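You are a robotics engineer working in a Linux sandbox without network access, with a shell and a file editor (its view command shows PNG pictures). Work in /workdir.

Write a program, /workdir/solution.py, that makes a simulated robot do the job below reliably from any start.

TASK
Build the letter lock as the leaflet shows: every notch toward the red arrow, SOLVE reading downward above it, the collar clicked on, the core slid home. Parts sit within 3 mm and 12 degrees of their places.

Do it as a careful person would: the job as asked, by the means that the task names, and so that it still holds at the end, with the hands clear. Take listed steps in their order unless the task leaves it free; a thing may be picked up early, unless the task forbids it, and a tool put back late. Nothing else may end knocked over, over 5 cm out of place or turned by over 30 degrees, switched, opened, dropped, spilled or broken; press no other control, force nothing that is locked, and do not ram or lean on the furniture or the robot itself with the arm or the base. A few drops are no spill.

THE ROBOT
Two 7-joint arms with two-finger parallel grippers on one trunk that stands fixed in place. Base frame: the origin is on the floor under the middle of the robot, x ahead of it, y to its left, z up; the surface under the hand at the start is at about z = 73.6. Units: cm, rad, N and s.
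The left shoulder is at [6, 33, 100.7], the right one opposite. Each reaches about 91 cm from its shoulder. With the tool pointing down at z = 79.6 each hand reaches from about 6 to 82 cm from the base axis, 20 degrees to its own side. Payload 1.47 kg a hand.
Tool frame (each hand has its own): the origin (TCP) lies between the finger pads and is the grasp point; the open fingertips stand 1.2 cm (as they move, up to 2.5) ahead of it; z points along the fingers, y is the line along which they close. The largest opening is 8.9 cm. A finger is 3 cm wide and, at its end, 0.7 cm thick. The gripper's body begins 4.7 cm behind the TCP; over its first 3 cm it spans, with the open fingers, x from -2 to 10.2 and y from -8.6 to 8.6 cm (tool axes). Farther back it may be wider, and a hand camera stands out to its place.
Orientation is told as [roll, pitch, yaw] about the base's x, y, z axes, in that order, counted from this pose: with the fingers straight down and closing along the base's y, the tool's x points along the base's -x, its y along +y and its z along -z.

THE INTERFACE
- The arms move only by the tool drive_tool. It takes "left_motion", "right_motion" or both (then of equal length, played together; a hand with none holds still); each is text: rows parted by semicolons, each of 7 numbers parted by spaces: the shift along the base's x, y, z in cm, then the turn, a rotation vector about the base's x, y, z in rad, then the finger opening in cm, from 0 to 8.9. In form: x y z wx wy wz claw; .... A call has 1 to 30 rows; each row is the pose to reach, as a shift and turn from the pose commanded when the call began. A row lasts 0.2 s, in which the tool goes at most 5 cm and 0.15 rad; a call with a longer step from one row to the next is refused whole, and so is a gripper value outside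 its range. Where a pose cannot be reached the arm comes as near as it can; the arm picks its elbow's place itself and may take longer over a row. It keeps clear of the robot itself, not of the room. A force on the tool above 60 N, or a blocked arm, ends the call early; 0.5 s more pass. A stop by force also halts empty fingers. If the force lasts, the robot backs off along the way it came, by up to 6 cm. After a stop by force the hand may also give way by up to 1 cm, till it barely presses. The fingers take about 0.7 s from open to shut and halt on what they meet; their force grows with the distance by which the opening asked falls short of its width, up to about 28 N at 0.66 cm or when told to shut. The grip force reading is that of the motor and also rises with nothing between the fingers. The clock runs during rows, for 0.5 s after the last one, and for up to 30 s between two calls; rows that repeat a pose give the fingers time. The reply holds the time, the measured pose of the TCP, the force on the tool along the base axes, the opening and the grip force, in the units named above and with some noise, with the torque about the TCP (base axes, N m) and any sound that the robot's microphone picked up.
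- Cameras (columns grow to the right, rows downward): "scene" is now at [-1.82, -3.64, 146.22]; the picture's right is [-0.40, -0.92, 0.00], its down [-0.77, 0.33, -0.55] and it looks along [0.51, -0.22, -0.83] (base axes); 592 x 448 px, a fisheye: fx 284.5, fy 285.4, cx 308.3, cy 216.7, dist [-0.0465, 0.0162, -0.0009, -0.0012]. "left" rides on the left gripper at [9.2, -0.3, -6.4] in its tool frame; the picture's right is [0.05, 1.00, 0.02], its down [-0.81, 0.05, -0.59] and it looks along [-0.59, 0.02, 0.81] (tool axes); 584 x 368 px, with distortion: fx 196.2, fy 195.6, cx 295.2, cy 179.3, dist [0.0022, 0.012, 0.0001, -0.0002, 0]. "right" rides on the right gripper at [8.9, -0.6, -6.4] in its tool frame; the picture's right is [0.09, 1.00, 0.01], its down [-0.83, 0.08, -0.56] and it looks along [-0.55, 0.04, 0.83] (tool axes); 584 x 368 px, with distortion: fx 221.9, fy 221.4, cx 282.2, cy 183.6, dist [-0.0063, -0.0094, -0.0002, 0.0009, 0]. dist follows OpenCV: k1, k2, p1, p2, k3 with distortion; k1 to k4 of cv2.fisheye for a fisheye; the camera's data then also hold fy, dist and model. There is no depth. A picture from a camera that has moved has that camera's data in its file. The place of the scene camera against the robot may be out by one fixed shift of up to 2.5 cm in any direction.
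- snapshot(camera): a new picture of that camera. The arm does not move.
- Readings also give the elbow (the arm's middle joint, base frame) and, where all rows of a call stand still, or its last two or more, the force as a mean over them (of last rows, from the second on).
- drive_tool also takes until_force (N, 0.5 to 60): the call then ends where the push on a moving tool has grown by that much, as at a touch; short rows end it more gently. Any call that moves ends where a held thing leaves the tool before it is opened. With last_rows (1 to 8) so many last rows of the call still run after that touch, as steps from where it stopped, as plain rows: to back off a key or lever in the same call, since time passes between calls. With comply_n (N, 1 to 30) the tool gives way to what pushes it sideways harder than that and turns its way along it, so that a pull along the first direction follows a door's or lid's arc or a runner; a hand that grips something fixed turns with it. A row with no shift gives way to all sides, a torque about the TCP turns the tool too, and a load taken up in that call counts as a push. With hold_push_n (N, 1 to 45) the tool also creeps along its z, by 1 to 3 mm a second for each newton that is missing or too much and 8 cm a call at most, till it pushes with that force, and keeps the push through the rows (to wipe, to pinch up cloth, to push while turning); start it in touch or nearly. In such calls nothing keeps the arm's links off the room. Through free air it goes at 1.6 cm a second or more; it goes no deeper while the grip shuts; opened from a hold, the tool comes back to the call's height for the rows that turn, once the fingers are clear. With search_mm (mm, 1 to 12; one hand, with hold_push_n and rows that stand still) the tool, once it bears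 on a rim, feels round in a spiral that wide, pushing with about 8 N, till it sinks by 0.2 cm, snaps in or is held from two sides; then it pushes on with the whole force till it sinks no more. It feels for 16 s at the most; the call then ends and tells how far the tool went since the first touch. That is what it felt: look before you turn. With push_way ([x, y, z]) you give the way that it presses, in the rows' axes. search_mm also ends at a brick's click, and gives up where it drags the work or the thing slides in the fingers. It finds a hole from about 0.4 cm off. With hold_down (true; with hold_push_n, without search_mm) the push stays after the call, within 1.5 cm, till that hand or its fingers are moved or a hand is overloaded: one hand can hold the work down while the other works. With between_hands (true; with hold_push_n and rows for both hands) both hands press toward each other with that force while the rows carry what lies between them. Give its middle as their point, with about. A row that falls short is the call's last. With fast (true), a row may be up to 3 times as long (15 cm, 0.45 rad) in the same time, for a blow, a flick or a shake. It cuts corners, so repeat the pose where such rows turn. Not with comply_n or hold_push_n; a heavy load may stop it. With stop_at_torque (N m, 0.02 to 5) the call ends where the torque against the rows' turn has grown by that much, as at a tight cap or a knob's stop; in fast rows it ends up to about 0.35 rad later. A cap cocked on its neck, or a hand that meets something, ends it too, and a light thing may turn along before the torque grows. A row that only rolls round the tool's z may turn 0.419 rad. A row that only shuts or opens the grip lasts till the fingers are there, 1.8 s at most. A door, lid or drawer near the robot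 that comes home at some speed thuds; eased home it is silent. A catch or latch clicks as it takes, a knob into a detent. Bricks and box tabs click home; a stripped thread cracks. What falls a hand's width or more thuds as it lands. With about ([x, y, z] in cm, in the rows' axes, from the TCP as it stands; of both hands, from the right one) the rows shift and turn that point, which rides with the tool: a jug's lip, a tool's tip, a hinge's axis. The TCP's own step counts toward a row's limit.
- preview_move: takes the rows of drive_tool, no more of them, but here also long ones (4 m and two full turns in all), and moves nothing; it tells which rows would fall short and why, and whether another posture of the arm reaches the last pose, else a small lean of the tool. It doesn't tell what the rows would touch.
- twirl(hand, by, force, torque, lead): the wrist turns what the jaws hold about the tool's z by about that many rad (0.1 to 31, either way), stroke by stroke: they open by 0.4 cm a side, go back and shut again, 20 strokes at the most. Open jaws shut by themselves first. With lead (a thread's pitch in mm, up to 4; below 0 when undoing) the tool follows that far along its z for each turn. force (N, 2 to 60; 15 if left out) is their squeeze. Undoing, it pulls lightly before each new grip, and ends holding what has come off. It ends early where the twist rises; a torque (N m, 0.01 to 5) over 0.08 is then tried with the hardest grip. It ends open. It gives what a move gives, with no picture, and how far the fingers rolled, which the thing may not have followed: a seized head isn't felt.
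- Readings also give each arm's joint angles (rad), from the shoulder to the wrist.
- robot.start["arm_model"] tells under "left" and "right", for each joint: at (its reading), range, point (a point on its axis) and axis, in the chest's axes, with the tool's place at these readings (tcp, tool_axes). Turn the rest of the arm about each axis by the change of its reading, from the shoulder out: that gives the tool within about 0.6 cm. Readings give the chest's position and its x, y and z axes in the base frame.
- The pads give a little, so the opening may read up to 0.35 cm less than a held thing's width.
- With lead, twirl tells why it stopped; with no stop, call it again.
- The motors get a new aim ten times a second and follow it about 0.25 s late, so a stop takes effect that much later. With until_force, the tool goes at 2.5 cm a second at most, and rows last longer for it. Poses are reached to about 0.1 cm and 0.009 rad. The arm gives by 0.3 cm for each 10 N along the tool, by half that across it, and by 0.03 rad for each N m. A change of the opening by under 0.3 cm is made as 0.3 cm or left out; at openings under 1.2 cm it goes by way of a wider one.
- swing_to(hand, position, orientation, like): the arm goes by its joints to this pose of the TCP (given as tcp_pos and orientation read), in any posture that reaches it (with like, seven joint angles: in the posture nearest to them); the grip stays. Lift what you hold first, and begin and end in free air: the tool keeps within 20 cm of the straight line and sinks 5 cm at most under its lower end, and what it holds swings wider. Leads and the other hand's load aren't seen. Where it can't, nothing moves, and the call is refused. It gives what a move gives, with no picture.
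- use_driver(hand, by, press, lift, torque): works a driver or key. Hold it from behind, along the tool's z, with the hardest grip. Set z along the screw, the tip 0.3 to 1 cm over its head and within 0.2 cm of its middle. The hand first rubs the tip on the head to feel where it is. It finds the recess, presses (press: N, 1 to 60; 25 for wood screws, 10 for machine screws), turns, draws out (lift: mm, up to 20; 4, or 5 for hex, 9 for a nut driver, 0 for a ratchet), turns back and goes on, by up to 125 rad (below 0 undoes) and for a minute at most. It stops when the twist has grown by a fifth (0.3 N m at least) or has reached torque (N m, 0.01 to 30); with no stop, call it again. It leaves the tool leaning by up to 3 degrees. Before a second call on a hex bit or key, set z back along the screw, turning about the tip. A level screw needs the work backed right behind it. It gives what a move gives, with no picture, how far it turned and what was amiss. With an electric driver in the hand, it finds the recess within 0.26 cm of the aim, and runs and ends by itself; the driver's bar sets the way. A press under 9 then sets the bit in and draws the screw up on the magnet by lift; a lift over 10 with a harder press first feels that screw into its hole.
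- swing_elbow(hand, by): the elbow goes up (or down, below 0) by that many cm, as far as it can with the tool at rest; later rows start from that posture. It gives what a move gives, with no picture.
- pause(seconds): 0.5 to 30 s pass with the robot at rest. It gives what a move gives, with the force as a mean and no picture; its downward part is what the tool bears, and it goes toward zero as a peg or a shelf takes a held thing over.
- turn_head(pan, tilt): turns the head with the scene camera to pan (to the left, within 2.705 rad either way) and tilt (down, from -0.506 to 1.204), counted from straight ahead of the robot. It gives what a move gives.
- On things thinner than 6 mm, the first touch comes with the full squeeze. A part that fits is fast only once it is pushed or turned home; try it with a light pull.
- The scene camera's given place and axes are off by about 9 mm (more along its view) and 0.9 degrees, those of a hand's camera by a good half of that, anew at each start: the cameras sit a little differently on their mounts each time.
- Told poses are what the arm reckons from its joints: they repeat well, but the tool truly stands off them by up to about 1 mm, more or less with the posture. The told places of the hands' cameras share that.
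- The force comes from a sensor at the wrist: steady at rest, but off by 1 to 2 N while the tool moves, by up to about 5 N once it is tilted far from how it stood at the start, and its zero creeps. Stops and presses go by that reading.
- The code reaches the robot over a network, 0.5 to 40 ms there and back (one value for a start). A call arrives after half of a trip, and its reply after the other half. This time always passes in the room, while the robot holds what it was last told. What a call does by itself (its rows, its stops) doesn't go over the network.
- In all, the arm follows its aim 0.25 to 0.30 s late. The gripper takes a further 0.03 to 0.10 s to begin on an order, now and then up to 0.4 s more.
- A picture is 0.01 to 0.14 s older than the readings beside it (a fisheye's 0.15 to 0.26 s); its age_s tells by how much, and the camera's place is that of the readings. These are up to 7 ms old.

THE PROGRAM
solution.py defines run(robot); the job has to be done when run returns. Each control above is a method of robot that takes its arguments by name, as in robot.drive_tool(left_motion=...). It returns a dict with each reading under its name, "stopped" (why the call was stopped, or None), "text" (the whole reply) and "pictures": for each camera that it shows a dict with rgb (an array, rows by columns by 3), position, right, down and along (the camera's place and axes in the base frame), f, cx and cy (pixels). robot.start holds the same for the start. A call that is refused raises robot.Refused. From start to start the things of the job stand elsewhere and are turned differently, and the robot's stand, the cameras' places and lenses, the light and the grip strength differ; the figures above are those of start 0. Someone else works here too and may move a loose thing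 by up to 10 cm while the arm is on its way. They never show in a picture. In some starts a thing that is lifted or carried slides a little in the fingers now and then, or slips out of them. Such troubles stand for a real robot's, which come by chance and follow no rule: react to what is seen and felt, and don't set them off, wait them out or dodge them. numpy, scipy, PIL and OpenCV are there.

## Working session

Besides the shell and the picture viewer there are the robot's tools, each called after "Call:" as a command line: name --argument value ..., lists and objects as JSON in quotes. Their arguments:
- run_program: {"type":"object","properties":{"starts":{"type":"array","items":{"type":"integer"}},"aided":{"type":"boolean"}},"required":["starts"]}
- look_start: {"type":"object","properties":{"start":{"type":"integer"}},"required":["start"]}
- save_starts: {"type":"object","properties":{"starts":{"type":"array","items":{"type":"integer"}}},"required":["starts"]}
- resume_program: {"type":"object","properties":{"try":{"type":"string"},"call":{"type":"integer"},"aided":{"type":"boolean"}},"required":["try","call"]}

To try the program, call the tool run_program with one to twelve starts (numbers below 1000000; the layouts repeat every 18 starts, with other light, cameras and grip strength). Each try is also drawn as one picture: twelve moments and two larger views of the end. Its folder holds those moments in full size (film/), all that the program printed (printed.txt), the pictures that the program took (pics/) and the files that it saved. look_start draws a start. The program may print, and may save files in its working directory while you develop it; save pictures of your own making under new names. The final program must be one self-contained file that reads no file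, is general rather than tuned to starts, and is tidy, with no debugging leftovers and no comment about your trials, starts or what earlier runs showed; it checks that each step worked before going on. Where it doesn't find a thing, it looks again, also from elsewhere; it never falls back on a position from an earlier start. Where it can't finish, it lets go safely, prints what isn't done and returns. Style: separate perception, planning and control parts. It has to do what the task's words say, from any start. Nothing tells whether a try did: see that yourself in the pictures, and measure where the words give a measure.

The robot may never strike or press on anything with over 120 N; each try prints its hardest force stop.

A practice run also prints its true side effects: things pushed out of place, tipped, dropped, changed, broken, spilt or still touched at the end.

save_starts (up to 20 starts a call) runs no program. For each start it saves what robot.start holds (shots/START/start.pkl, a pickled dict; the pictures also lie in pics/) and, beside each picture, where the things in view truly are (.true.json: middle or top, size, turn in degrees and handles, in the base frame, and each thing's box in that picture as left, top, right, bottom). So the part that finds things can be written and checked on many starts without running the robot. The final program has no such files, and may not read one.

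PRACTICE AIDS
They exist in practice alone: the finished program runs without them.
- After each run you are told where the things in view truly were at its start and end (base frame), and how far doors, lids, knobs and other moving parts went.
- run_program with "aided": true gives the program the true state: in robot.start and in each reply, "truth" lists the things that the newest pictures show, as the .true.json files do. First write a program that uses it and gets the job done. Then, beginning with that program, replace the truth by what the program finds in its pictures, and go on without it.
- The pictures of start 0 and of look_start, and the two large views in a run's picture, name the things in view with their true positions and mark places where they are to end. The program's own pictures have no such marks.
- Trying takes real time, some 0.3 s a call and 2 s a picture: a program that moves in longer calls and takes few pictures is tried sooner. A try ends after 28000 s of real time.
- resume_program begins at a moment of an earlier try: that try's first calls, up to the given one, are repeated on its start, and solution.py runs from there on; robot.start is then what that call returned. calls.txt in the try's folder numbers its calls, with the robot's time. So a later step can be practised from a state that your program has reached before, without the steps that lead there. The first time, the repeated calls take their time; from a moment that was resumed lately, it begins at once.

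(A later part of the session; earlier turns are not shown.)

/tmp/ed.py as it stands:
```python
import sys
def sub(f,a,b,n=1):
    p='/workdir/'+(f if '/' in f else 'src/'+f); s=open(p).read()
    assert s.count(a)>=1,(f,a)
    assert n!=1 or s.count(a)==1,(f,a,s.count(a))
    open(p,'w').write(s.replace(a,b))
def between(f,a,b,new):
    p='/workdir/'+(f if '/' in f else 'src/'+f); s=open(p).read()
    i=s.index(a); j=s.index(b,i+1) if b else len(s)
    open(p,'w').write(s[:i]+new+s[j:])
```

```bash
cd /workdir && cat src/50_planner.py src/60_control.py
```

```text
ABOVE_POST = POST_TOP + 3.5
HOVER, TIP_GAP = 4.5, 0.1
TOPPLING_LEAN = -1.38


def ground_blocks(bench):
    board, scale = bench.board, bench.scale
    return [Block(board.pose.raised(-BOARD_HEIGHT * scale - 10.15), (200, 200, 10)),
            Block(board.pose.raised(-5.15), (*BOARD_HALF * scale, 5))]


def thing_blocks(bench, without=None):
    """The wall and everything on the table but the post, each with some room to spare."""
    board, scale = bench.board, bench.scale
    blocks = [Block(board.pose @ Pose([0, -BOARD_HALF[1] * scale - 39, 0]), (200, 20, 200)),
              Block(bench.leaflet @ Pose(R=turn([0, 0.49, 0])) @ Pose([6, 0, 15]), (6.2, 21.7, 16)),
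              Block(bench.box, (15.5, 10, 2)), Block(bench.box, (11, 8, 6)),
              Block(bench.stand.pose, scale * np.array([6.15, 6.65, BASE_TOP])),
              column(board.pose @ Pose(CUP_PLACE * scale), 2.0, 3.2)]
    for part in bench.loose:
        if part is not without:
            spare = 0.8 if part.shape is CORE else 0.1
            blocks.append(column(part.pose, part.shape.radius * scale + spare, part.height + spare))
    return blocks


def post_blocks(bench):
    top = max([FLANGE_TOP, *(part.top[2] for part in bench.mounted)]) - 0.3
    return [column(bench.stand.pose, POST_RADIUS * bench.scale, POST_TOP * bench.scale),
            column(bench.stand.pose, RING.width / 2 * bench.scale, top)]


def resting_blocks(arm, board):
    """An arm that waits while the other one works, with the berth that the robot gives it."""
    tool, joints = rest_leg(arm, board)
    shoulder, elbow, wrist = arm.chain.forward(joints)[1][1::2]
    balls = [*((point, 14) for point in np.linspace(shoulder - 20 * UP, elbow, 4)),
             *((point, 8) for point in np.linspace(elbow, wrist, 4)), *((tool.outward(-z * UP), 10) for z in (6, 20))]
    return [Block(Pose(point), (0, 0, radius), radius) for point, radius in [*balls, (shoulder, 14)]]


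def grip_styles(shape):
    """Leans of the tool against the part, each with how far the lowest fingertip corner is off its middle."""
    if shape.sides:
        return [(0.0, 1.5), (0.25, 1.3), (-0.25, 1.3), (-0.45, 0.9), (0.54, 1.3), (-0.75, 0.2)]
    leans, rim = ((0.25, 0.5, 0.8, 1.1, 1.3), 1.0) if shape is CORE else ((0.2, 0.54, 0.75), 0.7)
    return [(0.0, 1.5), *((side * lean, rim * np.tan(np.pi / 4 - lean)) for lean in leans for side in (1, -1))]


def grip(part, yaw, lean, offset):
    """The tool's pose in the part's frame."""
    axes, side = tool_axes(yaw, lean), 1 if lean >= 0 else -1
    tip_level = SHAFT * part.scale + 0.2 if part.shape is CORE else TIP_GAP
    return Pose(tip_level * UP - side * offset * heading(yaw) - axes @ [side * 1.5, 0, finger_reach(part.width)], axes)


def release_level(part, held_by, level):
    """How far down the post, toward this level, the hand can take the part without meeting the post."""
    balls = hand_balls(held_by, WIDE_OPEN)
    level += max(-lowest(hand_balls(held_by, part.width)), 0)
    while part.shape is not CORE and level < POST_TOP and clearance(
            balls, [column(Pose(), POST_RADIUS * part.scale, (POST_TOP - level) * part.scale)]) < 0.25:
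        level += 0.1
    return level


@dataclass
class Pick:
    """Which hand takes which part how, and how much wider than the part its fingers open."""

    part: Body
    hand: str
    held_by: Pose
    spread: float = 1.3

    @property
    def tool(self):
        return self.part.pose @ self.held_by

    @property
    def hover(self):
        if self.part.shape is CORE:
            return self.tool @ Pose(-HOVER * UP)
        closing = self.tool.R[:, 1]
        way = self.part.pose.R[:, 2] if self.part.pose.tilt < 0.7 else unit(UP - closing[2] * closing)
        return self.tool.shifted(HOVER * way)

    @property
    def turns_over(self):
        """Whether the part needs turning over, and this grip can tip it past its edge."""
        return self.part.upside_down and tool_angles(self.held_by.R)[1] > 0.45

    @property
    def opening(self):
        return self.part.width + self.spread

    def set_down(self, place):
        """The same grip with the part at this place, or on its edge and about to topple onto it."""
        pose = place
        if self.turns_over:
            axes = tool_axes(0.0, TOPPLING_LEAN) @ self.held_by.R.T
            rim = self.part.at(Pose(R=axes)).outward(self.part.shape.points)
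            pose = place @ Pose([-0.55 * self.part.width, 0, -rim[:, 2].min()], axes)
        overhang = place.p[2] - lowest(hand_balls(pose @ self.held_by, self.part.width))
        return replace(self, part=self.part.at(pose.raised(max(overhang, 0))))


class Planner:
    """Finds grips and routes that are in reach and clear of everything."""

    def __init__(self, arms, bench):
        self.arms, self.bench = arms, bench
        self.resting = {hand: resting_blocks(arm, bench.board) for hand, arm in arms.items()}
        self.tried = []  # picks that have not got the present step done

    def blocks(self, hand, without=None):
        return [*ground_blocks(self.bench), *thing_blocks(self.bench, without), *self.resting[OTHER[hand]]]

    def trunk(self):
        return [Block(Pose(arm.chain.points[1]).raised(-12), (0, 0, 19), 8) for arm in self.arms.values()]

    def room(self, hand, postures, gap, blocks, load=None):
        """The least clearance of hand and forearm in each of these postures."""
        chain = self.arms[hand].chain
        return np.array([min(clearance(hand_balls(tool, gap, load), blocks + self.trunk()),
                             clearance(chain.forearm_balls(joints), blocks)) for tool, joints in postures])

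    def can_work(self, hand, first, last, gap, blocks):
        """Whether the hand can come to the first pose from above and go straight on to the last."""
        chain, path = self.arms[hand].chain, [first, *stroke(first, last)]
        if any(clearance(hand_balls(tool, gap), blocks) < 0 for tool in path[::-1]) or chain.posture(last) is None:
            return False
        for gate in self.gates(hand, first, gap):
            joints, whole = chain.posture(gate), stroke(gate, first) + path
            postures = joints is not None and chain.track(whole, joints, 0.1)
            if postures and self.room(hand, zip(whole, postures), gap, blocks).min() >= 0:
                return True
        return False

    def strain(self, hand, tool):
        """How awkward a pose is for the arm: stretched, cramped, tilted, or with the wrist wound up."""
        chain = self.arms[hand].chain
        reach = np.linalg.norm(tool.outward([0, 0, -24.7]) - chain.points[1])
        return (max(reach - 52, 34 - reach, 0) / 12) ** 2 + (chain.wrist_turn(tool) / 2.7) ** 6 + 2 * (1 + tool.R[2, 2])

    def can_pick(self, pick, spare):
        """spare is the room that the gripper's body should have; the fingers need a quarter of it beside them."""
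        blocks = self.blocks(pick.hand, pick.part) + post_blocks(self.bench)
        balls = hand_balls(pick.tool, pick.opening)
        swayed = np.vstack([balls + [*(spare / 4 * heading(i * SIXTH)), 0] for i in range(6)])
        return (not self.bench.covered(pick.part)
                and clearance(balls[balls[:, 3] > 1], blocks) >= spare and clearance(swayed, blocks) >= 0
                and self.can_work(pick.hand, pick.hover, pick.tool, pick.opening, blocks))

    def can_mount(self, pick, step):
        """The camera has to see the post, and a ring's letters.  Only rings cannot slide down by themselves."""
        level = release_level(pick.part, pick.held_by, step.level)
        first, last = (step.pose(self.bench.stand, z) @ pick.held_by for z in (ABOVE_POST, level))
        least_lean, most_slide = (-0.35, 0.55) if step.shape is RING else (-0.9, 5.5)
        return (not pick.part.upside_down and least_lean < tool_angles(first.R)[1] < 0.7 and level - step.level < most_slide
                and self.can_work(pick.hand, first, last, pick.opening, self.blocks(pick.hand, pick.part)))

    def ranked_picks(self, parts, step=None):
        """All ways to take one of the parts (and to mount it, if the step is given), easiest first."""
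        options = []
        for part, (lean, offset) in ((part, style) for part in parts for style in grip_styles(part.shape)):
            slide = release_level(part, grip(part, 0, lean, offset), step.level) - step.level if step else 0
            style_cost = (4 if part.shape.sides else 7) * abs(lean) + (4 if part.shape is RING else 0.1) * slide
            style_cost += 8 * part.upside_down - 10 * (self.bench.level_of(part) > 0.35)
            for hand, yaw in product(HANDS, np.linspace(0, 2 * np.pi, part.shape.sides or 24, endpoint=False)):
                pick = Pick(part, hand, grip(part, yaw + np.pi / 2, lean, offset))
                cost = style_cost + self.strain(hand, pick.tool)
                cost += self.strain(hand, step.pose(self.bench.stand, POST_TOP) @ pick.held_by) if step else 0
                cost += 3 * sum(old.hand == hand and old.held_by.angle_to(pick.held_by) < 0.3 for old in self.tried)
                options.append((cost, pick))
        return [pick for cost, pick in sorted(options, key=lambda option: option[0]) if cost < 25 + 5 * pick.part.upside_down]

    def direct_pick(self, parts, step, spare=1.0, spread=1.3):
        """The easiest way to take one of the parts and mount it, or turn it over, in one go; or None."""
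        picks = (replace(pick, spread=spread) for pick in self.ranked_picks(parts, step))
        return next((pick for pick in picks if self.can_pick(pick, spare) and (pick.turns_over or self.can_mount(pick, step))), None)

    def stopover(self, pick, step=None):
        """The same grip with the part on a free spot of the board that is handy for the step, or None."""
        bench = self.bench
        depth, length = (6, 30) if pick.turns_over else (12, 36)
        spots = bench.board.outward([(x, y, 0) for x in range(-depth, min(depth + 1, 10), 3) for y in range(-length, length + 1, 3)])
        room = np.min([block.distance(spots + UP) for block in thing_blocks(bench)], axis=0)
        costs = np.hypot(spots[:, 0] - 44, (spots[:, 1] - 8 * SIDE[pick.hand]) / 2) / 4 - np.minimum(room, 8)
        wanted_next = step and pick.part.shape is step.shape and not pick.turns_over
        for spot in [spots[i] for i in np.argsort(costs) if room[i] > 4.5][:15 if wanted_next else 60]:
            laid = [pick.set_down(Pose(spot, about_z(yaw))) for yaw in np.arange(12) * SIXTH / 2]
            for option in sorted(laid, key=lambda option: self.strain(pick.hand, option.tool))[:6 if wanted_next else 12]:
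                if self.can_pick(option, 0.1 if pick.turns_over else 0.5) and (not wanted_next or self.direct_pick([option.part], step)):
                    return option
        return None

    def next_pick(self, step):
        """A pick that mounts a part, or else one that brings it, or what is in its way, to a better spot."""
        parts = self.bench.lying(step.shape)
        parts = [part for part in parts if self.bench.threaded(part.at(part.pose.raised(-1)))] or parts
        if not parts:
            raise Trouble(f"no {step.shape.name} can be found")
        distances = {other: min(other.pose.distance_to(thing.pose) for thing in (self.bench.stand, *parts))
                     for other in self.bench.loose if other not in parts}
        neighbours = sorted((other for other in distances if distances[other] < 13), key=distances.get)
        for group, (spare, spread) in product([parts, *([other] for other in neighbours)], ((1.0, 1.3), (0.3, 1.0), (0.0, 0.6))):
            direct = group is parts and self.direct_pick(parts, step, spare, spread)
            if direct:
                return direct
            picks = (replace(pick, spread=spread) for pick in self.ranked_picks(group))
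            for pick in islice((pick for pick in picks if self.can_pick(pick, spare)), 3):
                if self.stopover(pick, step):
                    return pick
        raise Trouble(f"no {step.shape.name} can be reached")

    def post_view(self, step):
        """A pick of nothing above the post, from which the hand's camera looks down on it."""
        part = Body(SPACER, step.pose(self.bench.stand, ABOVE_POST + step.shape.height), self.bench.scale)
        return self.ranked_picks([part])[0]

    def gates(self, hand, tool, gap, load=None):
        """Poses above this one that are high enough to swing to and from."""
        rise = max(self.bench.stand.top[2] + 3.2 - lowest(hand_balls(tool, gap, load)), 0)
        inward = unit((self.arms[hand].chain.points[0] - tool.p) * [1, 1, 0])
        return [tool.shifted(pull * inward + (rise + more) * UP)
                for pull, more in ((0, 0), (0, 4), (5, 0), (-5, 2), (6, 5), (11, 2), (14, 8))]

    def route(self, hand, goal):
        """Legs to the goal, each a pose with the posture to swing to, or with None to go straight."""
        arm, blocks = self.arms[hand], self.blocks(hand) + post_blocks(self.bench)
        chain, load = arm.chain, arm.load

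        def roomy(postures, wanted):
            room = self.room(hand, postures, arm.gap, blocks, load)
            return room.min() >= min(wanted, room[0] - 0.1, room[-1] - 0.1)

        def straight(start, joints, end, wanted):
            path = [start, *stroke(start, end, 2.0)]
            postures = joints is not None and chain.track(path, joints)
            return postures[-1] if postures and roomy(zip(path, postures), wanted) else None

        def can_swing(first, last, wanted):
            postures = np.linspace(first, last, int(np.abs(last - first).sum() / 0.08) + 2)
            path = [chain.forward(joints)[0] for joints in postures]
            places = np.array([tool.p for tool in path])
            astray = np.linalg.norm(places[:, None] - np.linspace(places[0], places[-1], 20), axis=-1).min(1).max()
            return astray < 18 and places[:, 2].min() > places[[0, -1], 2].min() - 4 and roomy(zip(path, postures), wanted)

        if (arm.aim.distance_to(goal) < 6 and arm.aim.angle_to(goal) < 0.4
                and straight(arm.aim, arm.joints, goal, 1.0) is not None):
            return [(goal, None)]
        for spare in (1.0, 0.0):
            exits = [(gate, straight(arm.aim, arm.joints, gate, spare)) for gate in self.gates(hand, arm.aim, arm.gap, load)]
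            entries = [(gate, chain.posture(gate)) for gate in self.gates(hand, goal, arm.gap, load)]
            exits = [leg for leg in exits if leg[1] is not None]
            entries = [leg for leg in entries if straight(*leg, goal, spare) is not None]
            for between, (i, j) in product(([], [rest_leg(arm, self.bench.board)]),
                                           sorted(np.ndindex(len(exits), len(entries)), key=sum)):
                legs = [exits[i], *between, entries[j]]
                if all(can_swing(first[1], last[1], spare + 1.5) for first, last in zip(legs, legs[1:])):
                    return [(exits[i][0], None), *legs[1:], (goal, None)]
        raise Trouble(f"there is no free way for the {hand} hand")


def rest_leg(arm, board=None):
    """Where a hand waits, with its posture: high over its own end of the board."""
    side = SIDE[arm.hand]
    tool = Pose([31, side * max(35, 40 + side * board.pose.p[1] if board else 0), 106], tool_axes(-side * 1.2))
    tool = tool.raised(0.5 * arm.load.height if arm.load else 0)
    return tool, arm.chain.posture(tool)


def survey_legs(arm, board, twist):
    """Poses, with their postures, from which a hand sees its half of the board."""
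    legs, side = [], SIDE[arm.hand]
    for along, way, lean in ((42, -1, -0.35), (24, -1, -0.35), (20, -1, 0.35), (8, -1, -0.2), (2, 1, -0.35), (28, 1, -0.3)):
        axes = tool_axes(board.pose.yaw + side * way * (np.pi / 2 + twist), lean)
        for back in range(0, 17, 4):
            x, y, _ = board.pose.outward([-back, side * (along + 15 * twist), 0]) - axes @ CAMERA_PLACE
            tool = Pose([x, y, board.pose.p[2] + 21.6 + (arm.load.height if arm.load else 0)], axes)
            joints = arm.chain.posture(tool)
            if joints is not None and joints[3] > 0.7:
                legs.append((tool, joints))
                break
    return [*legs, rest_leg(arm, board)]


# ======================================================================================
# Control
# ======================================================================================

TOUCH, BUMP = 4.0, 12.0


class Rig:
    """The robot, its latest readings, its cameras and what its microphone has heard."""

    def __init__(self, robot):
        self.robot, self.reading, self.sounds = robot, dict(robot.start), ""
        self.mounts = {camera: Pose() for camera in (*HANDS, "scene")}
        self.arms = {hand: Arm(self, hand) for hand in HANDS}

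    def call(self, control, **arguments):
        try:
            reply = getattr(self.robot, control)(**arguments)
        except self.robot.Refused as refusal:
            raise Trouble(f"{control} was refused: {refusal}") from None
        self.reading.update(reply)
        self.sounds += str(reply.get("heard", ""))
        record(self, control, arguments, reply)  # dev
        return reply

    def look(self, camera):
        self.call("pause", seconds=0.5)
        self.call("snapshot", camera=camera)
        return Picture(self.reading, camera, self.mounts)


class Arm:
    """One arm.  aim is the pose last commanded; load is the part it holds, in the tool's frame."""

    def __init__(self, rig, hand):
        self.rig, self.hand = rig, hand
        self.chain = Kinematics(rig.reading, hand)
        self.aim, self.opening, self.load = self.pose, WIDE_OPEN, None

    @property
    def pose(self):
        return tool_pose(self.rig.reading, self.hand)

    @property
    def joints(self):
        return np.array(self.rig.reading[f"{self.hand}_joint angles"])

    @property
    def gap(self):
        return self.rig.reading[f"{self.hand}_finger_gap"]

    @property
    def held(self):
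        """The load where it now is."""
        return self.load.at(self.pose @ self.load.pose)

    @property
    def grip(self):
        return Pick(self.held, self.hand, self.load.pose.inverse())

    def holding_at(self, pose):
        """The tool's pose that brings the load to this one."""
        return pose @ self.load.pose.inverse()

    def drive(self, path, **options):
        """Plays the poses as rows; tells why they were stopped, if they were."""
        for first in range(0, len(path), 20):
            start, poses = self.aim, path[first:first + 20]
            rows = [[*(pose.p - start.p), *Rotation.from_matrix(pose.R @ start.R.T).as_rotvec(), self.opening]
                    for pose in poses]
            motion = "; ".join(" ".join(f"{value:.4f}" for value in row) for row in rows)
            stopped = self.rig.call("drive_tool", **{f"{self.hand}_motion": motion}, **options)["stopped"]
            self.aim = poses[-1]
            if stopped:
                way = unit(self.aim.p - start.p)
                self.aim = self.aim.shifted(way * (way @ (self.pose.p - self.aim.p)))
                if "measured" in stopped or not self.near(self.aim, 0.3, 0.02):
                    self.aim = self.pose
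                break
        self.check_grip()
        return stopped

    def near(self, goal, distance, angle):
        return self.pose.distance_to(goal) < distance and self.pose.angle_to(goal) < angle

    def check_grip(self):
        if self.load and self.gap < self.opening + 0.2:
            name, self.load = self.load.shape.name, None
            raise Trouble(f"the {name} is not between the fingers")

    def check_arrival(self, goal, stopped):
        arrived = self.near(goal, 0.6, 0.05)
        if not arrived:
            self.aim = self.pose
        self.check_grip()
        if not arrived:
            raise Trouble(f"the {self.hand} hand did not arrive ({stopped or 'out of reach'})")

    def move(self, goal, step=3.0, limit=None):
        """Goes straight to the goal through free air; limit is the force that ends the move."""
        self.check_arrival(goal, self.drive(stroke(self.aim, goal, step), **({"until_force": limit} if limit else {})))

    def swing(self, goal, joints):
        """Goes to the goal by the joints; by rows along the same way, if the robot refuses."""
        yaw, lean, roll = tool_angles(goal.R).tolist()
        try:
            stopped = self.rig.call("swing_to", hand=self.hand, position=goal.p.tolist(),
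                                    orientation=[roll, -lean, yaw], like=joints.tolist())["stopped"]
            self.aim = goal
        except Trouble:
            note("REFUSED", self.aim.p, tool_angles(self.aim.R), goal.p, tool_angles(goal.R), self.joints, joints)  # dev
            postures = np.linspace(self.joints, joints, int(np.abs(joints - self.joints).sum() / 0.05) + 2)
            stopped = self.drive([*(self.chain.forward(posture)[0] for posture in postures[1:]), goal], until_force=BUMP)
        self.check_arrival(goal, stopped)

    def travel(self, route):
        """Follows a route, and comes down gently in case something has been put in the way."""
        for goal, joints in route:
            if joints is not None:
                self.swing(goal, joints)
            elif goal.p[2] < self.aim.p[2] - 4:
                self.move(goal, step=1.0, limit=BUMP)
            elif self.aim.distance_to(goal) + self.aim.angle_to(goal) > 0.01:
                self.move(goal)

    def press_down(self, depth, force, step):
        """Goes down until the force is met; tells whether it was."""
        return depth > 0 and bool(self.drive(stroke(self.aim, self.aim.raised(-depth), step), until_force=force))

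    def set_opening(self, opening):
        self.opening, self.load = float(np.clip(opening, 0, WIDE_OPEN)), None
        self.drive([self.aim] * 2)

    def grasp(self, part):
        opening = self.opening
        self.set_opening(part.width - 0.7)
        note("  gap", self.gap - part.width, "force", self.force, "grip", self.rig.reading[f"{self.hand}_gripper_force"])  # dev
        self.load = part.at(self.pose.inverse() @ part.pose)
        self.drive([self.aim])
        if abs(self.gap - part.width) > 0.3:
            self.set_opening(opening)
            raise Trouble(f"the {part.shape.name} sits askew between the fingers")
```

```bash
cd /workdir && cat src/70_job.py; cat dev/build.py dev/hooks.py
```

```text
# ======================================================================================
# The job
# ======================================================================================

TRIES = 14
SHIFTS = 0.1 * np.array([(-1, 0, 0), (1, 0, 0), (0, 1, 0), (0, -1, 0), (-2, 0, 0), (2, 0, 0), (0, 2, 0), (0, -2, 0)])
SPINS = 0.04 * np.array([0, 1, -1, 0, 2, -2])


class Job:
    """Works through the leaflet.  After any trouble it looks over the table again and goes on."""

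    def __init__(self, robot):
        self.rig, self.steps = Rig(robot), leaflet_steps()
        self.arms = self.rig.arms
        self.bench = self.planner = self.overview = None
        self.twists = cycle((0.0, 0.3, -0.3))

    @property
    def to_do(self):
        return self.steps[len(self.bench.mounted) if self.bench else 0:]

    def go(self, arm, goal):
        self.park(self.arms[OTHER[arm.hand]])
        arm.travel(self.planner.route(arm.hand, goal))

    def park(self, arm):
        rest = rest_leg(arm, self.bench.board)[0]
        if arm.aim.distance_to(rest) > 4:
            arm.travel(self.planner.route(arm.hand, rest))

    def spot_board(self):
        """The board, roughly, as the head's camera shows it."""
        for arm in self.arms.values():
            arm.swing(*rest_leg(arm))
        for pan in (0.0, -0.6, 0.6, 0.0):
            board = find_board([self.rig.look("scene")], ROUGH_LEVEL)
            if board:
                return board
            self.rig.call("turn_head", pan=pan, tilt=1.0)
        raise Trouble("the board is not to be seen")

    def survey(self):
        """Looks over the whole table with both hands, each time from other places."""
        board, twist, pictures = self.bench.board if self.bench else self.spot_board(), next(self.twists), []
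        for arm in self.arms.values() if self.bench else ():
            self.park(arm)
        for arm in self.arms.values():
            for leg in survey_legs(arm, board, twist):
                arm.swing(*leg)
                pictures.append(self.rig.look(arm.hand))
        if self.bench:
            review_bench(pictures, self.bench)
        else:
            self.bench = find_bench(pictures)
            self.planner = Planner(self.arms, self.bench)
        self.overview = pictures
        note("survey", len(self.bench.loose), "of", len(self.to_do), self.bench.stand.pose.p, self.bench.scale)  # dev

    def missing(self, shape):
        in_hand = [arm.load for arm in self.arms.values() if arm.load]
        return sum(step.shape is shape for step in self.to_do) > sum(part.shape is shape for part in self.bench.loose + in_hand)

    def take_stock(self):
        """Finds out where everything is, and frees the hands."""
        for _ in range(2):
            self.survey()
            step = self.to_do[0]
            for arm in self.arms.values():
                if arm.load:
                    self.lay_down(arm, step)
            if self.missing(step.shape):
                self.look_on_post(step)
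            if not any(self.missing(step.shape) for step in self.to_do):
                return

    def look_on_post(self, step):
        """A part that has left the fingers may have landed on the post."""
        pick = self.planner.post_view(step)
        arm = self.arms[pick.hand]
        self.go(arm, pick.tool)
        self.check_seat(arm, step, POST_TOP, nearest(self.overview, pick.part.at(Pose(self.bench.stand.top)), 2))

    def fetch(self, step):
        """Takes a part for the step, after a close look at it."""
        views = []
        for _ in range(8):
            pick = self.planner.next_pick(step)
            arm, part, planned = self.arms[pick.hand], pick.part, replace(pick.part)
            note(step.name, pick.hand, part.shape.name, part.pose.p, "tilt", part.pose.tilt, "grip", tool_angles(pick.held_by.R)[:2], pick.spread)  # dev
            arm.set_opening(pick.opening)
            self.go(arm, pick.hover)
            views.append(self.rig.look(arm.hand))
            seen = measure_loose(part, views, self.bench)
            if not seen:
                self.planner.tried.append(pick)
                raise Trouble(f"the {part.shape.name} is no longer where it was")
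            part.pose, part.upside_down = seen.pose, seen.upside_down
            if (seen.pose.angle_to(planned.pose) < 0.15 and seen.pose.distance_to(planned.pose) < 0.5
                    and seen.upside_down == planned.upside_down and self.planner.can_pick(pick, 0.0)):
                break
        else:
            raise Trouble(f"the {step.shape.name} looks different each time")
        self.planner.tried.append(pick)
        arm.move(pick.tool.shifted(0.5 * (pick.hover.p - pick.tool.p)))
        arm.move(pick.tool, step=0.4, limit=TOUCH)
        arm.grasp(part)
        self.bench.loose.remove(part)
        on_post = self.bench.stand.top[2] - part.outward(part.shape.points)[:, 2].min() if self.bench.threaded(part) else 0
        arm.move(pick.tool.raised(2.0 + on_post), step=0.5, limit=BUMP)
        if part.shape is RING:
            self.see_load(arm, self.rig.look(arm.hand))
        return arm

    def lay_down(self, arm, step=None):
        """Sets the load on a free spot of the board; one that topples over has to be found anew."""
        as_it_is = replace(arm.grip, part=replace(arm.held, upside_down=False))
        stop = self.planner.stopover(arm.grip, step) or self.planner.stopover(as_it_is)
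        if not stop:
            raise Trouble(f"there is no place to lay the {arm.load.shape.name} down")
        note(" lay down", stop.part.pose.p, "FLIP" * int(stop.turns_over), tool_angles(stop.tool.R))  # dev
        self.go(arm, stop.tool.raised(HOVER))
        topples = stop.turns_over
        if not topples and self.see_load(arm, self.rig.look(arm.hand)):
            stop = replace(arm.grip, part=arm.held.at(Pose(stop.part.pose.p, about_z(arm.held.pose.yaw))))
        arm.move(stop.tool.raised(1.5), step=0.5, limit=BUMP)
        arm.press_down(1.5 if topples else 2.5, TOUCH, 0.15)
        arm.set_opening(WIDE_OPEN if topples else stop.opening)
        if not topples:
            self.bench.loose.append(stop.part)
        arm.move(arm.aim.shifted(stop.hover.p - stop.tool.p), step=0.7)

    def see_load(self, arm, picture):
        seen = measure_held(arm.held, arm.pose, picture, self.bench)
        if seen:
            arm.load = seen.at(arm.pose.inverse() @ seen.pose)
        return seen

    def see_stand(self, picture, hiding):
        stand = measure_stand([picture], self.bench, self.bench.stand, [hiding])
        if not stand:
            raise Trouble("the stand is no longer where it was")
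        self.bench.stand = stand

    def sight(self, arm, step):
        """Measures the load and what it goes onto in one picture; gives the pose of its seat."""
        bench, picture = self.bench, self.rig.look(arm.hand)
        if not self.see_load(arm, picture):
            raise Trouble(f"the {step.shape.name} does not show between the fingers")
        self.see_stand(picture, arm.held)
        seat = step.pose(bench.stand, step.level)
        if step.shape is RING:
            tumbler = fit(bench.lock[-1], [picture], play(0.1, 0.1, 0.002, 0.02), [bench.stand, arm.held])
            note("  tumbler", (bench.lock[-1].pose.inverse() @ tumbler.pose).twist, support(tumbler, [picture], [bench.stand, arm.held]))  # dev
            seat = Pose(tumbler.pose.p, about_z(tumbler.pose.yaw + step.spin))
        show(picture, [arm.held, *bench.lock[:-1], tumbler if step.shape is RING else bench.lock[-1]])  # dev
        return seat

    def bring_over_post(self, arm, step):
        """Tells whether the load could be brought there in a grip that is fit for mounting it."""
        for _ in range(3):
            if not self.planner.can_mount(arm.grip, step):
                break
            self.go(arm, arm.holding_at(step.pose(self.bench.stand, ABOVE_POST)))
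            self.sight(arm, step)
            if arm.near(arm.holding_at(step.pose(self.bench.stand, ABOVE_POST)), 0.6, 0.1):
                return True
        return False

    def feed(self, arm, step):
        """Lowers the load as far as the hand can take it.

        Where it catches, the next attempt follows the push of the bevel, or else feels round.
        """
        scale, shifts, spins = self.bench.scale, cycle(SHIFTS), cycle(SPINS)
        mouth = (TUMBLER.height if step.shape is RING else POST_TOP - step.level) * scale
        arm.move(arm.holding_at(step.pose(self.bench.stand, step.level).raised(mouth + 0.9)), step=0.5, limit=TOUCH)
        middle, shift, spin = np.zeros(3), np.zeros(3), 0.0
        for _ in range(TRIES):
            seat = self.sight(arm, step).shifted(middle + shift).spun(spin)
            slide = (release_level(arm.load, arm.grip.held_by, step.level) - step.level) * scale

            def height():
                return arm.held.pose.p[2] - seat.p[2]

            arm.move(arm.holding_at(seat.raised(min(height(), mouth + 0.4))), step=0.5)
            for stop, force, pace in ((max(mouth - 0.6, slide), TOUCH, 0.12), (slide + 0.6, 1.5 * TOUCH, 0.4),
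                                      (slide or -0.3, 1.5 * TOUCH, 0.15)):
                if arm.press_down(height() - stop, force, pace):
                    break
            note(" fed" if height() < slide + 0.4 else " CAUGHT", arm.held.pose.p - seat.p, "m", mouth, "s", slide, (middle + shift)[:2], spin, arm.force)  # dev
            if height() < slide + 0.4:
                return
            pushed = (arm.held.pose.p - seat.p) * [1, 1, 0]
            if np.linalg.norm(pushed) > 0.06:
                middle, shift = np.clip(middle + shift + pushed, -0.3, 0.3), np.zeros(3)
            elif height() > mouth - 0.25:
                shift = about_z(tool_angles(arm.aim.R)[0]) @ next(shifts)
            if height() < mouth - 0.25 or step.shape is RING:
                spin = next(spins) / (2 if step.shape is RING else 1)
            arm.move(arm.aim.raised(0.8), step=0.4)
        raise Trouble(f"the {step.shape.name} does not go down to its seat")

    def click_collar(self, arm):
        """Presses the collar home with both fingertips beside the post."""
        stand, axes = self.bench.stand, tool_axes(tool_angles(arm.aim.R)[0])
        arm.set_opening(2 * POST_RADIUS * stand.scale + 0.8)
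        above = Pose(stand.top + (finger_reach(arm.gap) + 0.9) * UP, axes)
        for force in (18, 34, 52, 52):
            if "snap" not in self.rig.sounds:
                arm.move(above, step=0.5)
                arm.press_down(3.0, force, 0.15)
                note(" pressed", force, arm.pose.p - above.p, arm.force)  # dev
        arm.move(above.raised(1.0), step=0.5)
        if "snap" not in self.rig.sounds:
            print("collar: pressed down hard, but no click was heard")

    def check_seat(self, arm, step, highest, other_views=(), presumed=None):
        """Counts the part on the post as mounted if it sits right, or else as loose, to be taken off again."""
        bench, picture = self.bench, self.rig.look(arm.hand)
        self.see_stand(picture, step.part(bench.stand))
        part = measure_threaded(step.part(bench.stand), highest - step.level, [picture, *other_views], bench) or presumed
        if part and step.is_met_by(part, bench.stand):
            if step.shape is COLLAR:
                self.click_collar(arm)
            bench.mounted.append(part.at(bench.stand.pose.inverse() @ part.pose))
        elif part:
            note(" NOT SEATED")  # dev
            bench.loose.append(part)

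    def mount(self, arm, step):
        self.rig.sounds = ""
        self.feed(arm, step)
        self.see_stand(self.rig.look(arm.hand), arm.held)
        stand, part = self.bench.stand, arm.held
        askew = wrap(step.pose(stand, step.level).yaw - part.pose.yaw)
        if step.shape is RING and abs(askew) > 0.02:
            arm.move(arm.holding_at((arm.aim @ arm.load.pose).spun(askew).raised(0.1)))
        arm.set_opening(part.width + 1.0)
        arm.move(arm.aim.raised(max(stand.top[2] + 1.5 - part.pose.p[2], 0) if step.shape is not CORE else 3.5), step=2.0)
        self.check_seat(arm, step, self.bench.level_of(part), presumed=step.part(stand))

    def carry_out(self, step):
        """Tells whether the step could be done."""
        sure = self.bench is not None
        for _ in range(TRIES):
            try:
                if not sure:
                    self.take_stock()
                    sure = True
                    checkpoint(self)  # dev
                else:
                    arm = self.fetch(step)
                    if arm.load.shape is step.shape and self.bring_over_post(arm, step):
                        self.mount(arm, step)
                    else:
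                        sure = not arm.grip.turns_over
                        self.lay_down(arm, step)
            except (Trouble, ValueError) as trouble:
                note("TROUBLE", step.name, trouble)  # dev
                print(f"{step.name}: {trouble}")
                sure = False
            if step not in self.to_do:
                self.planner.tried.clear()
                checkpoint(self)  # dev
                return True
        return False

    def let_go(self, arm):
        """Lays the load on a free spot, or else sets it gently on whatever is below."""
        try:
            self.lay_down(arm)
        except Trouble:
            if arm.load:
                arm.press_down(arm.held.pose.p[2] - self.bench.board.pose.p[2] + 2, TOUCH, 0.4)
                arm.set_opening(WIDE_OPEN)

    def clear_hands(self):
        for arm in self.arms.values() if self.bench else ():
            try:
                if arm.load:
                    self.let_go(arm)
                self.park(arm)
            except Trouble as trouble:
                print(f"clearing the {arm.hand} hand: {trouble}")


def run(robot):
    job = Job(robot)
    restore(job)  # dev
    for step in job.to_do:
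        if not job.carry_out(step):
            break
    job.clear_hands()
    print("Not done: " + ", ".join(step.name for step in job.to_do) if job.to_do else "The lock is built.")
"""build.py final | dev [stop_at] | resume RUN STEP [stop_at]"""
import sys,glob,re,ast
src=''.join(open(f).read() for f in sorted(glob.glob('/workdir/src/*.py')))
mode=sys.argv[1]
if mode=='final':
    out=''.join(l for l in src.splitlines(True) if not l.rstrip().endswith('# dev'))
else:
    state,call=None,0; rest=sys.argv[2:]
    if mode=='resume':
        for l in open(f'/workdir/runs/{rest[0]}/states.txt'):
            n,c,s=ast.literal_eval(l)
            if n==int(rest[1]): state,call=s,c; break
        print('resume',rest[0],'call',call); rest=rest[2:]
    out=src+open('/workdir/dev/hooks.py').read()+f'STOP_AT={int(rest[0]) if rest else 99}\nCALL0={call}\nSTATE={state!r}\n'
import os
if os.environ.get('EXP'): out+=open(os.environ['EXP']).read()
compile(out,'solution.py','exec'); open('/workdir/solution.py','w').write(out)


# ---- development hooks
import pickle, time, base64, zlib
np.set_printoptions(precision=3, suppress=True, linewidth=200)
DBG = []
DEV = {"calls": 0, "shown": 0, "t0": time.time()}
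def note(*a):
    with open("log.txt", "a") as f: print(f"[{DEV['calls']}]", *(f"{x:.3f}" if isinstance(x, (float, np.floating)) else x for x in a), file=f)
def record(rig, control, arguments, reply):
    DEV["calls"] += 1
    with open("replies.txt", "a") as f:
        f.write(f"[{DEV['calls']}] {control} { {k: v for k, v in arguments.items() if 'motion' not in k} } t={time.time()-DEV['t0']:.0f} :: " + " | ".join(reply["text"].splitlines()) + "\n")
    for key in reply:
        if "sound" in key or "hear" in key: note("SOUND", reply[key])
    for t in reply.get("truth") or []:
        key = (t["name"], tuple(np.round(t["centre"], 1)))
        old = DEV.setdefault("truth", [])
        if not any(k[0] == key[0] and np.linalg.norm(np.subtract(k[1], key[1])) < 0.35 for k in old):
            old.append(key)
            if DEV["calls"] > 48 and min(np.linalg.norm(a.pose.p[:2] - key[1][:2]) for a in rig.arms.values() if a.load or 1) > (4 if any(a.load for a in rig.arms.values()) else 0): note("TRUTH", key[0], np.array(key[1]), t.get("yaw"), t.get("tilt"))
    if control == "snapshot":
        r = {k: v for k, v in rig.reading.items() if k not in ("text", "arm_model")}
        r["pictures"] = {c: {**d, "rgb": cv2.imencode(".jpg", np.asarray(d["rgb"]), [1, 97, cv2.IMWRITE_JPEG_SAMPLING_FACTOR, cv2.IMWRITE_JPEG_SAMPLING_FACTOR_444])[1]} for c, d in r["pictures"].items()}
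        r["mounts"] = {k: m.twist for k, m in rig.mounts.items()}
        DEV["last"] = DEV["calls"]
        with open("shots.pkl", "ab") as f: pickle.dump(("shot", DEV["calls"], r), f)
def pack(b): return (b.shape.name, b.pose.twist.tolist(), float(b.scale))
def unpack(t): return Body({s.name: s for s in (STAND, BOARD, SPACER, TUMBLER, RING, COLLAR, CORE)}[t[0]], Pose().nudged(np.array(t[1])), t[2])
def show(picture, bodies, around=()):
    with open("shots.pkl", "ab") as f: pickle.dump(("fit", DEV["last"], ([pack(b) for b in bodies], [pack(b) for b in around])), f)
def checkpoint(job):
    b = job.bench
    state = dict(board=pack(b.board), stand=pack(b.stand), leaflet=b.leaflet.twist.tolist(), box=b.box.twist.tolist(), loose=[pack(x) for x in b.loose], mounted=[pack(x) for x in b.mounted],
                 mounts={k: m.twist.tolist() for k, m in job.rig.mounts.items()}, arms={h: (a.aim.twist.tolist(), float(a.opening)) for h, a in job.arms.items()})
    with open("states.txt", "a") as f: f.write(repr((len(b.mounted), DEV["calls"], state)) + "\n")
    if len(b.mounted) >= STOP_AT: raise SystemExit
def restore(job):
    if not STATE: return False
    s = STATE
    job.bench = Bench(unpack(s["board"]), unpack(s["stand"]), Pose().nudged(np.array(s["leaflet"])), Pose().nudged(np.array(s["box"])), [unpack(x) for x in s["loose"]], [unpack(x) for x in s["mounted"]])
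    job.planner = Planner(job.arms, job.bench)
    for k, t in s["mounts"].items(): job.rig.mounts[k] = Pose().nudged(np.array(t))
    for h, (t, o) in s["arms"].items(): job.arms[h].aim, job.arms[h].opening = Pose().nudged(np.array(t)), o
    DEV["calls"] = CALL0
    return True
Arm.force = property(lambda self: np.array(self.rig.reading[f'{self.hand}_wrist_force']))
_run = run
def run(robot):
    try: _run(robot)
    except SystemExit: pass
    print("real time %.0f s, cpu %.0f s" % (time.time() - DEV["t0"], time.process_time()))
```

```bash
cd /workdir && cat dev/ed.py dev/bench_test.py dev/par.sh dev/env.py dev/surv.py; free -m
```

```text
import glob
def _find(a):
    hits=[p for p in sorted(glob.glob('/workdir/src/*.py'))+['/workdir/dev/hooks.py'] if a in open(p).read()]
    assert len(hits)==1,(a,hits)
    return hits[0],open(hits[0]).read()
def sub(a,b,n=1):
    p,s=_find(a); assert s.count(a)==n,(a,s.count(a))
    open(p,'w').write(s.replace(a,b))
def between(a,b,new):
    p,s=_find(a); i=s.index(a); j=s.index(b,i+1) if b else len(s)
    open(p,'w').write(s[:i]+new+s[j:])
exec(open('/workdir/dev/surv.py').read())
for s in map(int,sys.argv[1:]):
    P=survey(s)[2:]; t0=time.time(); DBG.clear(); b=find_bench(P); T=truth(s); o=[]
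    for t in T:
        if t['name']=='stand': continue
        x=min(b.loose,key=lambda x:np.linalg.norm(x.pose.outward(x.height/2*UP)-t['centre'])); d=np.linalg.norm(x.pose.outward(x.height/2*UP)-t['centre'])
        dy=abs(np.degrees(wrap(x.pose.yaw-np.radians(t['yaw']-90))))
        if x.shape is not SH[t['name']] or d>0.3 or abs(np.degrees(x.pose.tilt)-t['tilt'])>3 or (dy>8 and x.shape is not RING) or x.upside_down: o.append((t['name'],x.shape.name,round(d,2),t['tilt'],round(np.degrees(x.pose.tilt)),round(dy),x.upside_down))
    print(s,len(b.loose),[(x.shape.name,round(float(b.board.inward(x.pose.p)[2]),2),round(np.degrees(x.pose.tilt))) for x in b.lying(COLLAR,CORE)],o,'%.0fs'%(time.time()-t0),['%s %.2f/%.1f'%(x.shape.name[:3],s,a) for s,a,x in DBG if 0.24<s<0.37 and a>1.8 and not b.threaded(x)])
#!/bin/bash
export OMP_NUM_THREADS=1 OPENBLAS_NUM_THREADS=1
python3 $1 0 1 2 3 4 5 6 7 8 > /tmp/o1 2>&1 &
python3 $1 9 10 11 12 13 14 15 16 17 > /tmp/o2 2>&1
wait; cat /tmp/o1 /tmp/o2
import glob,pickle,time,json,sys,os
sys.path.insert(0,'/workdir/dev')
from mont import mont
for f in sorted(glob.glob('/workdir/src/*.py')): exec(compile(open(f).read(),f,'exec'))
np.set_printoptions(precision=3,suppress=True,linewidth=170)
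def load(f): return pickle.load(open(f,'rb'))
def truth(s):
    T={}
    for c in ['scene','left','right']:
        for t in json.load(open(f'/workdir/shots/{s%18}/pics/000_{c}.true.json'))['things']: T[(t['name'],tuple(t['centre']))]=t
    N={'lock stand':'stand','spacer ring':'spacer','brass tumbler':'tumbler','letter ring':'ring'}
    return [{**t,'name':N[t['name']]} for t in T.values()]
def draw(pic,bodies,zoom=2,crop=None,around=(),size=None):
    im=pic.rgb[:,:,::-1].astype(np.uint8); o=np.zeros(2)
    if crop is not None:
        px=pic.project(crop.outward(crop.shape.points)); c=(px.max(0)+px.min(0))/2; r=np.ptp(px,axis=0).max()*0.62
        zoom=size/(2*r); o=c-r
        im=cv2.warpAffine(im,np.array([[zoom,0,-o[0]*zoom],[0,zoom,-o[1]*zoom]]),(size,size),flags=cv2.INTER_CUBIC)
    else: im=cv2.warpAffine(im,np.array([[zoom,0,0],[0,zoom,0.]]),(int(im.shape[1]*zoom),int(im.shape[0]*zoom)),flags=cv2.INTER_CUBIC)
    for b in bodies:
        ol=Outline(b,pic,[a for a in list(around)+list(bodies) if a is not b])
        for p,e in zip((ol.pixels-o)*zoom,ol.evidence()):
            x,y=int(round(p[0])),int(round(p[1]))
            if 0<=x<im.shape[1]-1 and 0<=y<im.shape[0]-1: im[y:y+(2 if zoom>3 else 1),x:x+(2 if zoom>3 else 1)]=(255,255,0) if e>0.3 else (255,0,255)
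    return np.ascontiguousarray(im if pic.camera=='scene' else im[::-1,::-1])
def note(*a): pass
def show(*a): pass
DBG=[]
exec(open('/workdir/dev/env.py').read())
def survey(s):
    f=f'/workdir/runs/{"009" if s<12 else "010"}_start{s}/log.pkl'
    log=load(f); mounts={c:Pose() for c in ('left','right','scene')}
    return [Picture(r,list(r['pictures'])[0],mounts) for r in log]
SH={'stand':STAND,'spacer':SPACER,'tumbler':TUMBLER,'ring':RING}
def true_bodies(s):
    T=truth(s); st=[t for t in T if t['name']=='stand'][0]; sc=max(st['size'][:2])/13; z=st['foot_top_z'][0]
    return [Body(SH[t['name']],Pose([*t['centre'][:2],z],about_z(np.radians(t['yaw']-90))),sc) for t in sorted(T,key=lambda t:t['name']!='stand') if t['tilt']<2 and t['centre'][2]>z]
def calibrated(s):
    P=survey(s)[2:]; m,b,st,sc=load(f'/workdir/dev/cache/cal{s}.pkl')
    for k in m: P[0].mounts[k]=Pose().nudged(m[k])
    return P,Body(BOARD,Pose().nudged(b),sc),Body(STAND,Pose().nudged(st),sc)
ALL={x.name:x for x in (SPACER,TUMBLER,RING,COLLAR,CORE)}
def found(s,sc):
    F,L,B=load(f'/workdir/dev/cache/found{s}.pkl')
    return [Body(ALL[n],Pose().nudged(t),sc) for n,t in F],Pose().nudged(L),Pose().nudged(B)
               total        used        free      shared  buff/cache   available
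Mem:            3983         331        3483          13         398        3652
Swap:              0           0           0
```

```bash
cd /workdir && cat dev/feeds.py dev/shots.py dev/drop_test.py; ls dev
```

```text
exec(open('/workdir/dev/shots.py').read())
import re
def replies(run):
    R={}
    for l in open(f'/workdir/runs/{run}/replies.txt'):
        n=int(l[1:l.index(']')]); d={}
        for p in l.strip().split(':: ')[1].split(' | '):
            k,_,v=p.partition(': ')
            if k.endswith(('tcp_pos','orientation','wrist_force')): d[k]=json.loads(v)
        R[n]=d
    return R
def feeds(run):
    """per successful feed: name, hand, picture calls with the load, call at the end"""
    out=[]
    for l in open(f'/workdir/runs/{run}/log.txt'):
        m=re.match(r'\[(\d+)\] (\w+(?: \w)?) (left|right) .*grip \[(.*)\]',l); n=int(l[1:l.index(']')])
        if m: cur=dict(name=m[2],hand=m[3],lean=float(m[4].split()[1]),pics=[],caught=0)
        elif '  seen' in l: cur['hover']=n
        elif '  gap' in l: cur['grasp']=n
        elif '  held' in l: cur['pics'].append(n)
        elif 'CAUGHT' in l: cur['caught']+=1
        elif ' fed' in l: cur['end']=n; out.append(cur)
        elif 'placed' in l: cur['after']=n
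    return out
exec(open('/workdir/dev/env.py').read())
SHP={s.name:s for s in (STAND,BOARD,SPACER,TUMBLER,RING,COLLAR,CORE)}
def unpack(t): return Body(SHP[t[0]],Pose().nudged(np.array(t[1])),t[2])
def shots(run):
    S,F={},{}
    with open(f'/workdir/runs/{run}/shots.pkl','rb') as f:
        while True:
            try: k,n,d=pickle.load(f)
            except EOFError: break
            (S if k=='shot' else F)[n]=d
    return S,F
def picture(r):
    r=dict(r); r['pictures']={c:{**d,'rgb':cv2.imdecode(d['rgb'],1)} for c,d in r['pictures'].items()}
    return Picture(r,list(r['pictures'])[0],{k:Pose().nudged(t) for k,t in r['mounts'].items()})
if __name__=='__main__' and sys.argv[0].endswith('shots.py'):
    S,F=shots(sys.argv[1]); ims=[]; size=int(os.environ.get('SZ',450))
    for a in sys.argv[2:]:
        n=int(a.rstrip('fwn')); n=max(k for k in S if k<=n); p=picture(S[n]); B,A=([unpack(t) for t in x] for x in F.get(n,([],[])))
        if 'f' in a or not B: im=draw(p,[] if 'n' in a else B,size/368,around=A)
        else: im=draw(p,[] if 'n' in a else B,crop=replace(B[0],scale=B[0].scale*(2 if 'w' in a else 1.1)),around=A,size=size)
        cv2.putText(im,str(n),(4,20),0,0.7,(255,255,255),2); ims.append(im)
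    mont(ims,'/tmp/a.png',min(len(ims),1800//max(i.shape[1] for i in ims)))
exec(open('/workdir/dev/drops.py').read())
for run in sys.argv[1:]:
    run='018_start'+run
    for c,P,b,T in surveys(run)[1:]:
        t0=time.time(); DBG.clear(); b.loose=find_loose(P,b)
        miss,extra=compare(b.loose,T); z=b.board.pose.p[2]
        print(run,c,'found',len(b.loose),'collar',[(x.pose.p.round(1).tolist(),round(np.degrees(x.pose.tilt))) for x in b.lying(COLLAR)],'%.0fs'%(time.time()-t0),'marginal',['%s %.2f/%.1f'%(x.shape.name[:3],s,a) for s,a,x in DBG if 0.26<s<0.37 and a>1.8 and not b.threaded(x)])
        for t in miss: print('   MISS',t['name'],np.array(t['centre'])-[0,0,z],t['tilt'])
        for x in extra: print('   extra',x.shape.name,(x.pose.outward(x.height/2*UP)-[0,0,z]).round(1),round(np.degrees(x.pose.tilt)),'%.2f'%support(x,nearest(P,x,3),[b.stand]))
ba.py
bench_test.py
board_test.py
build.py
cache
collect.py
collect0.py
collect2.py
collect3.py
drop_test.py
drops.py
ed.py
env.py
exp1.py
exp_drop.py
exp_flip.py
exp_post.py
feeds.py
find_column_old.py
geo.py
hang_plan.py
hang_test.py
hooks.py
letters_data.py
letters_test.py
meas.pkl
measure.py
mont.py
par.sh
plan_test.py
post_test.py
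rep.py
shapes_par.py
shots.py
sum.py
surv.py
xlib.py
```

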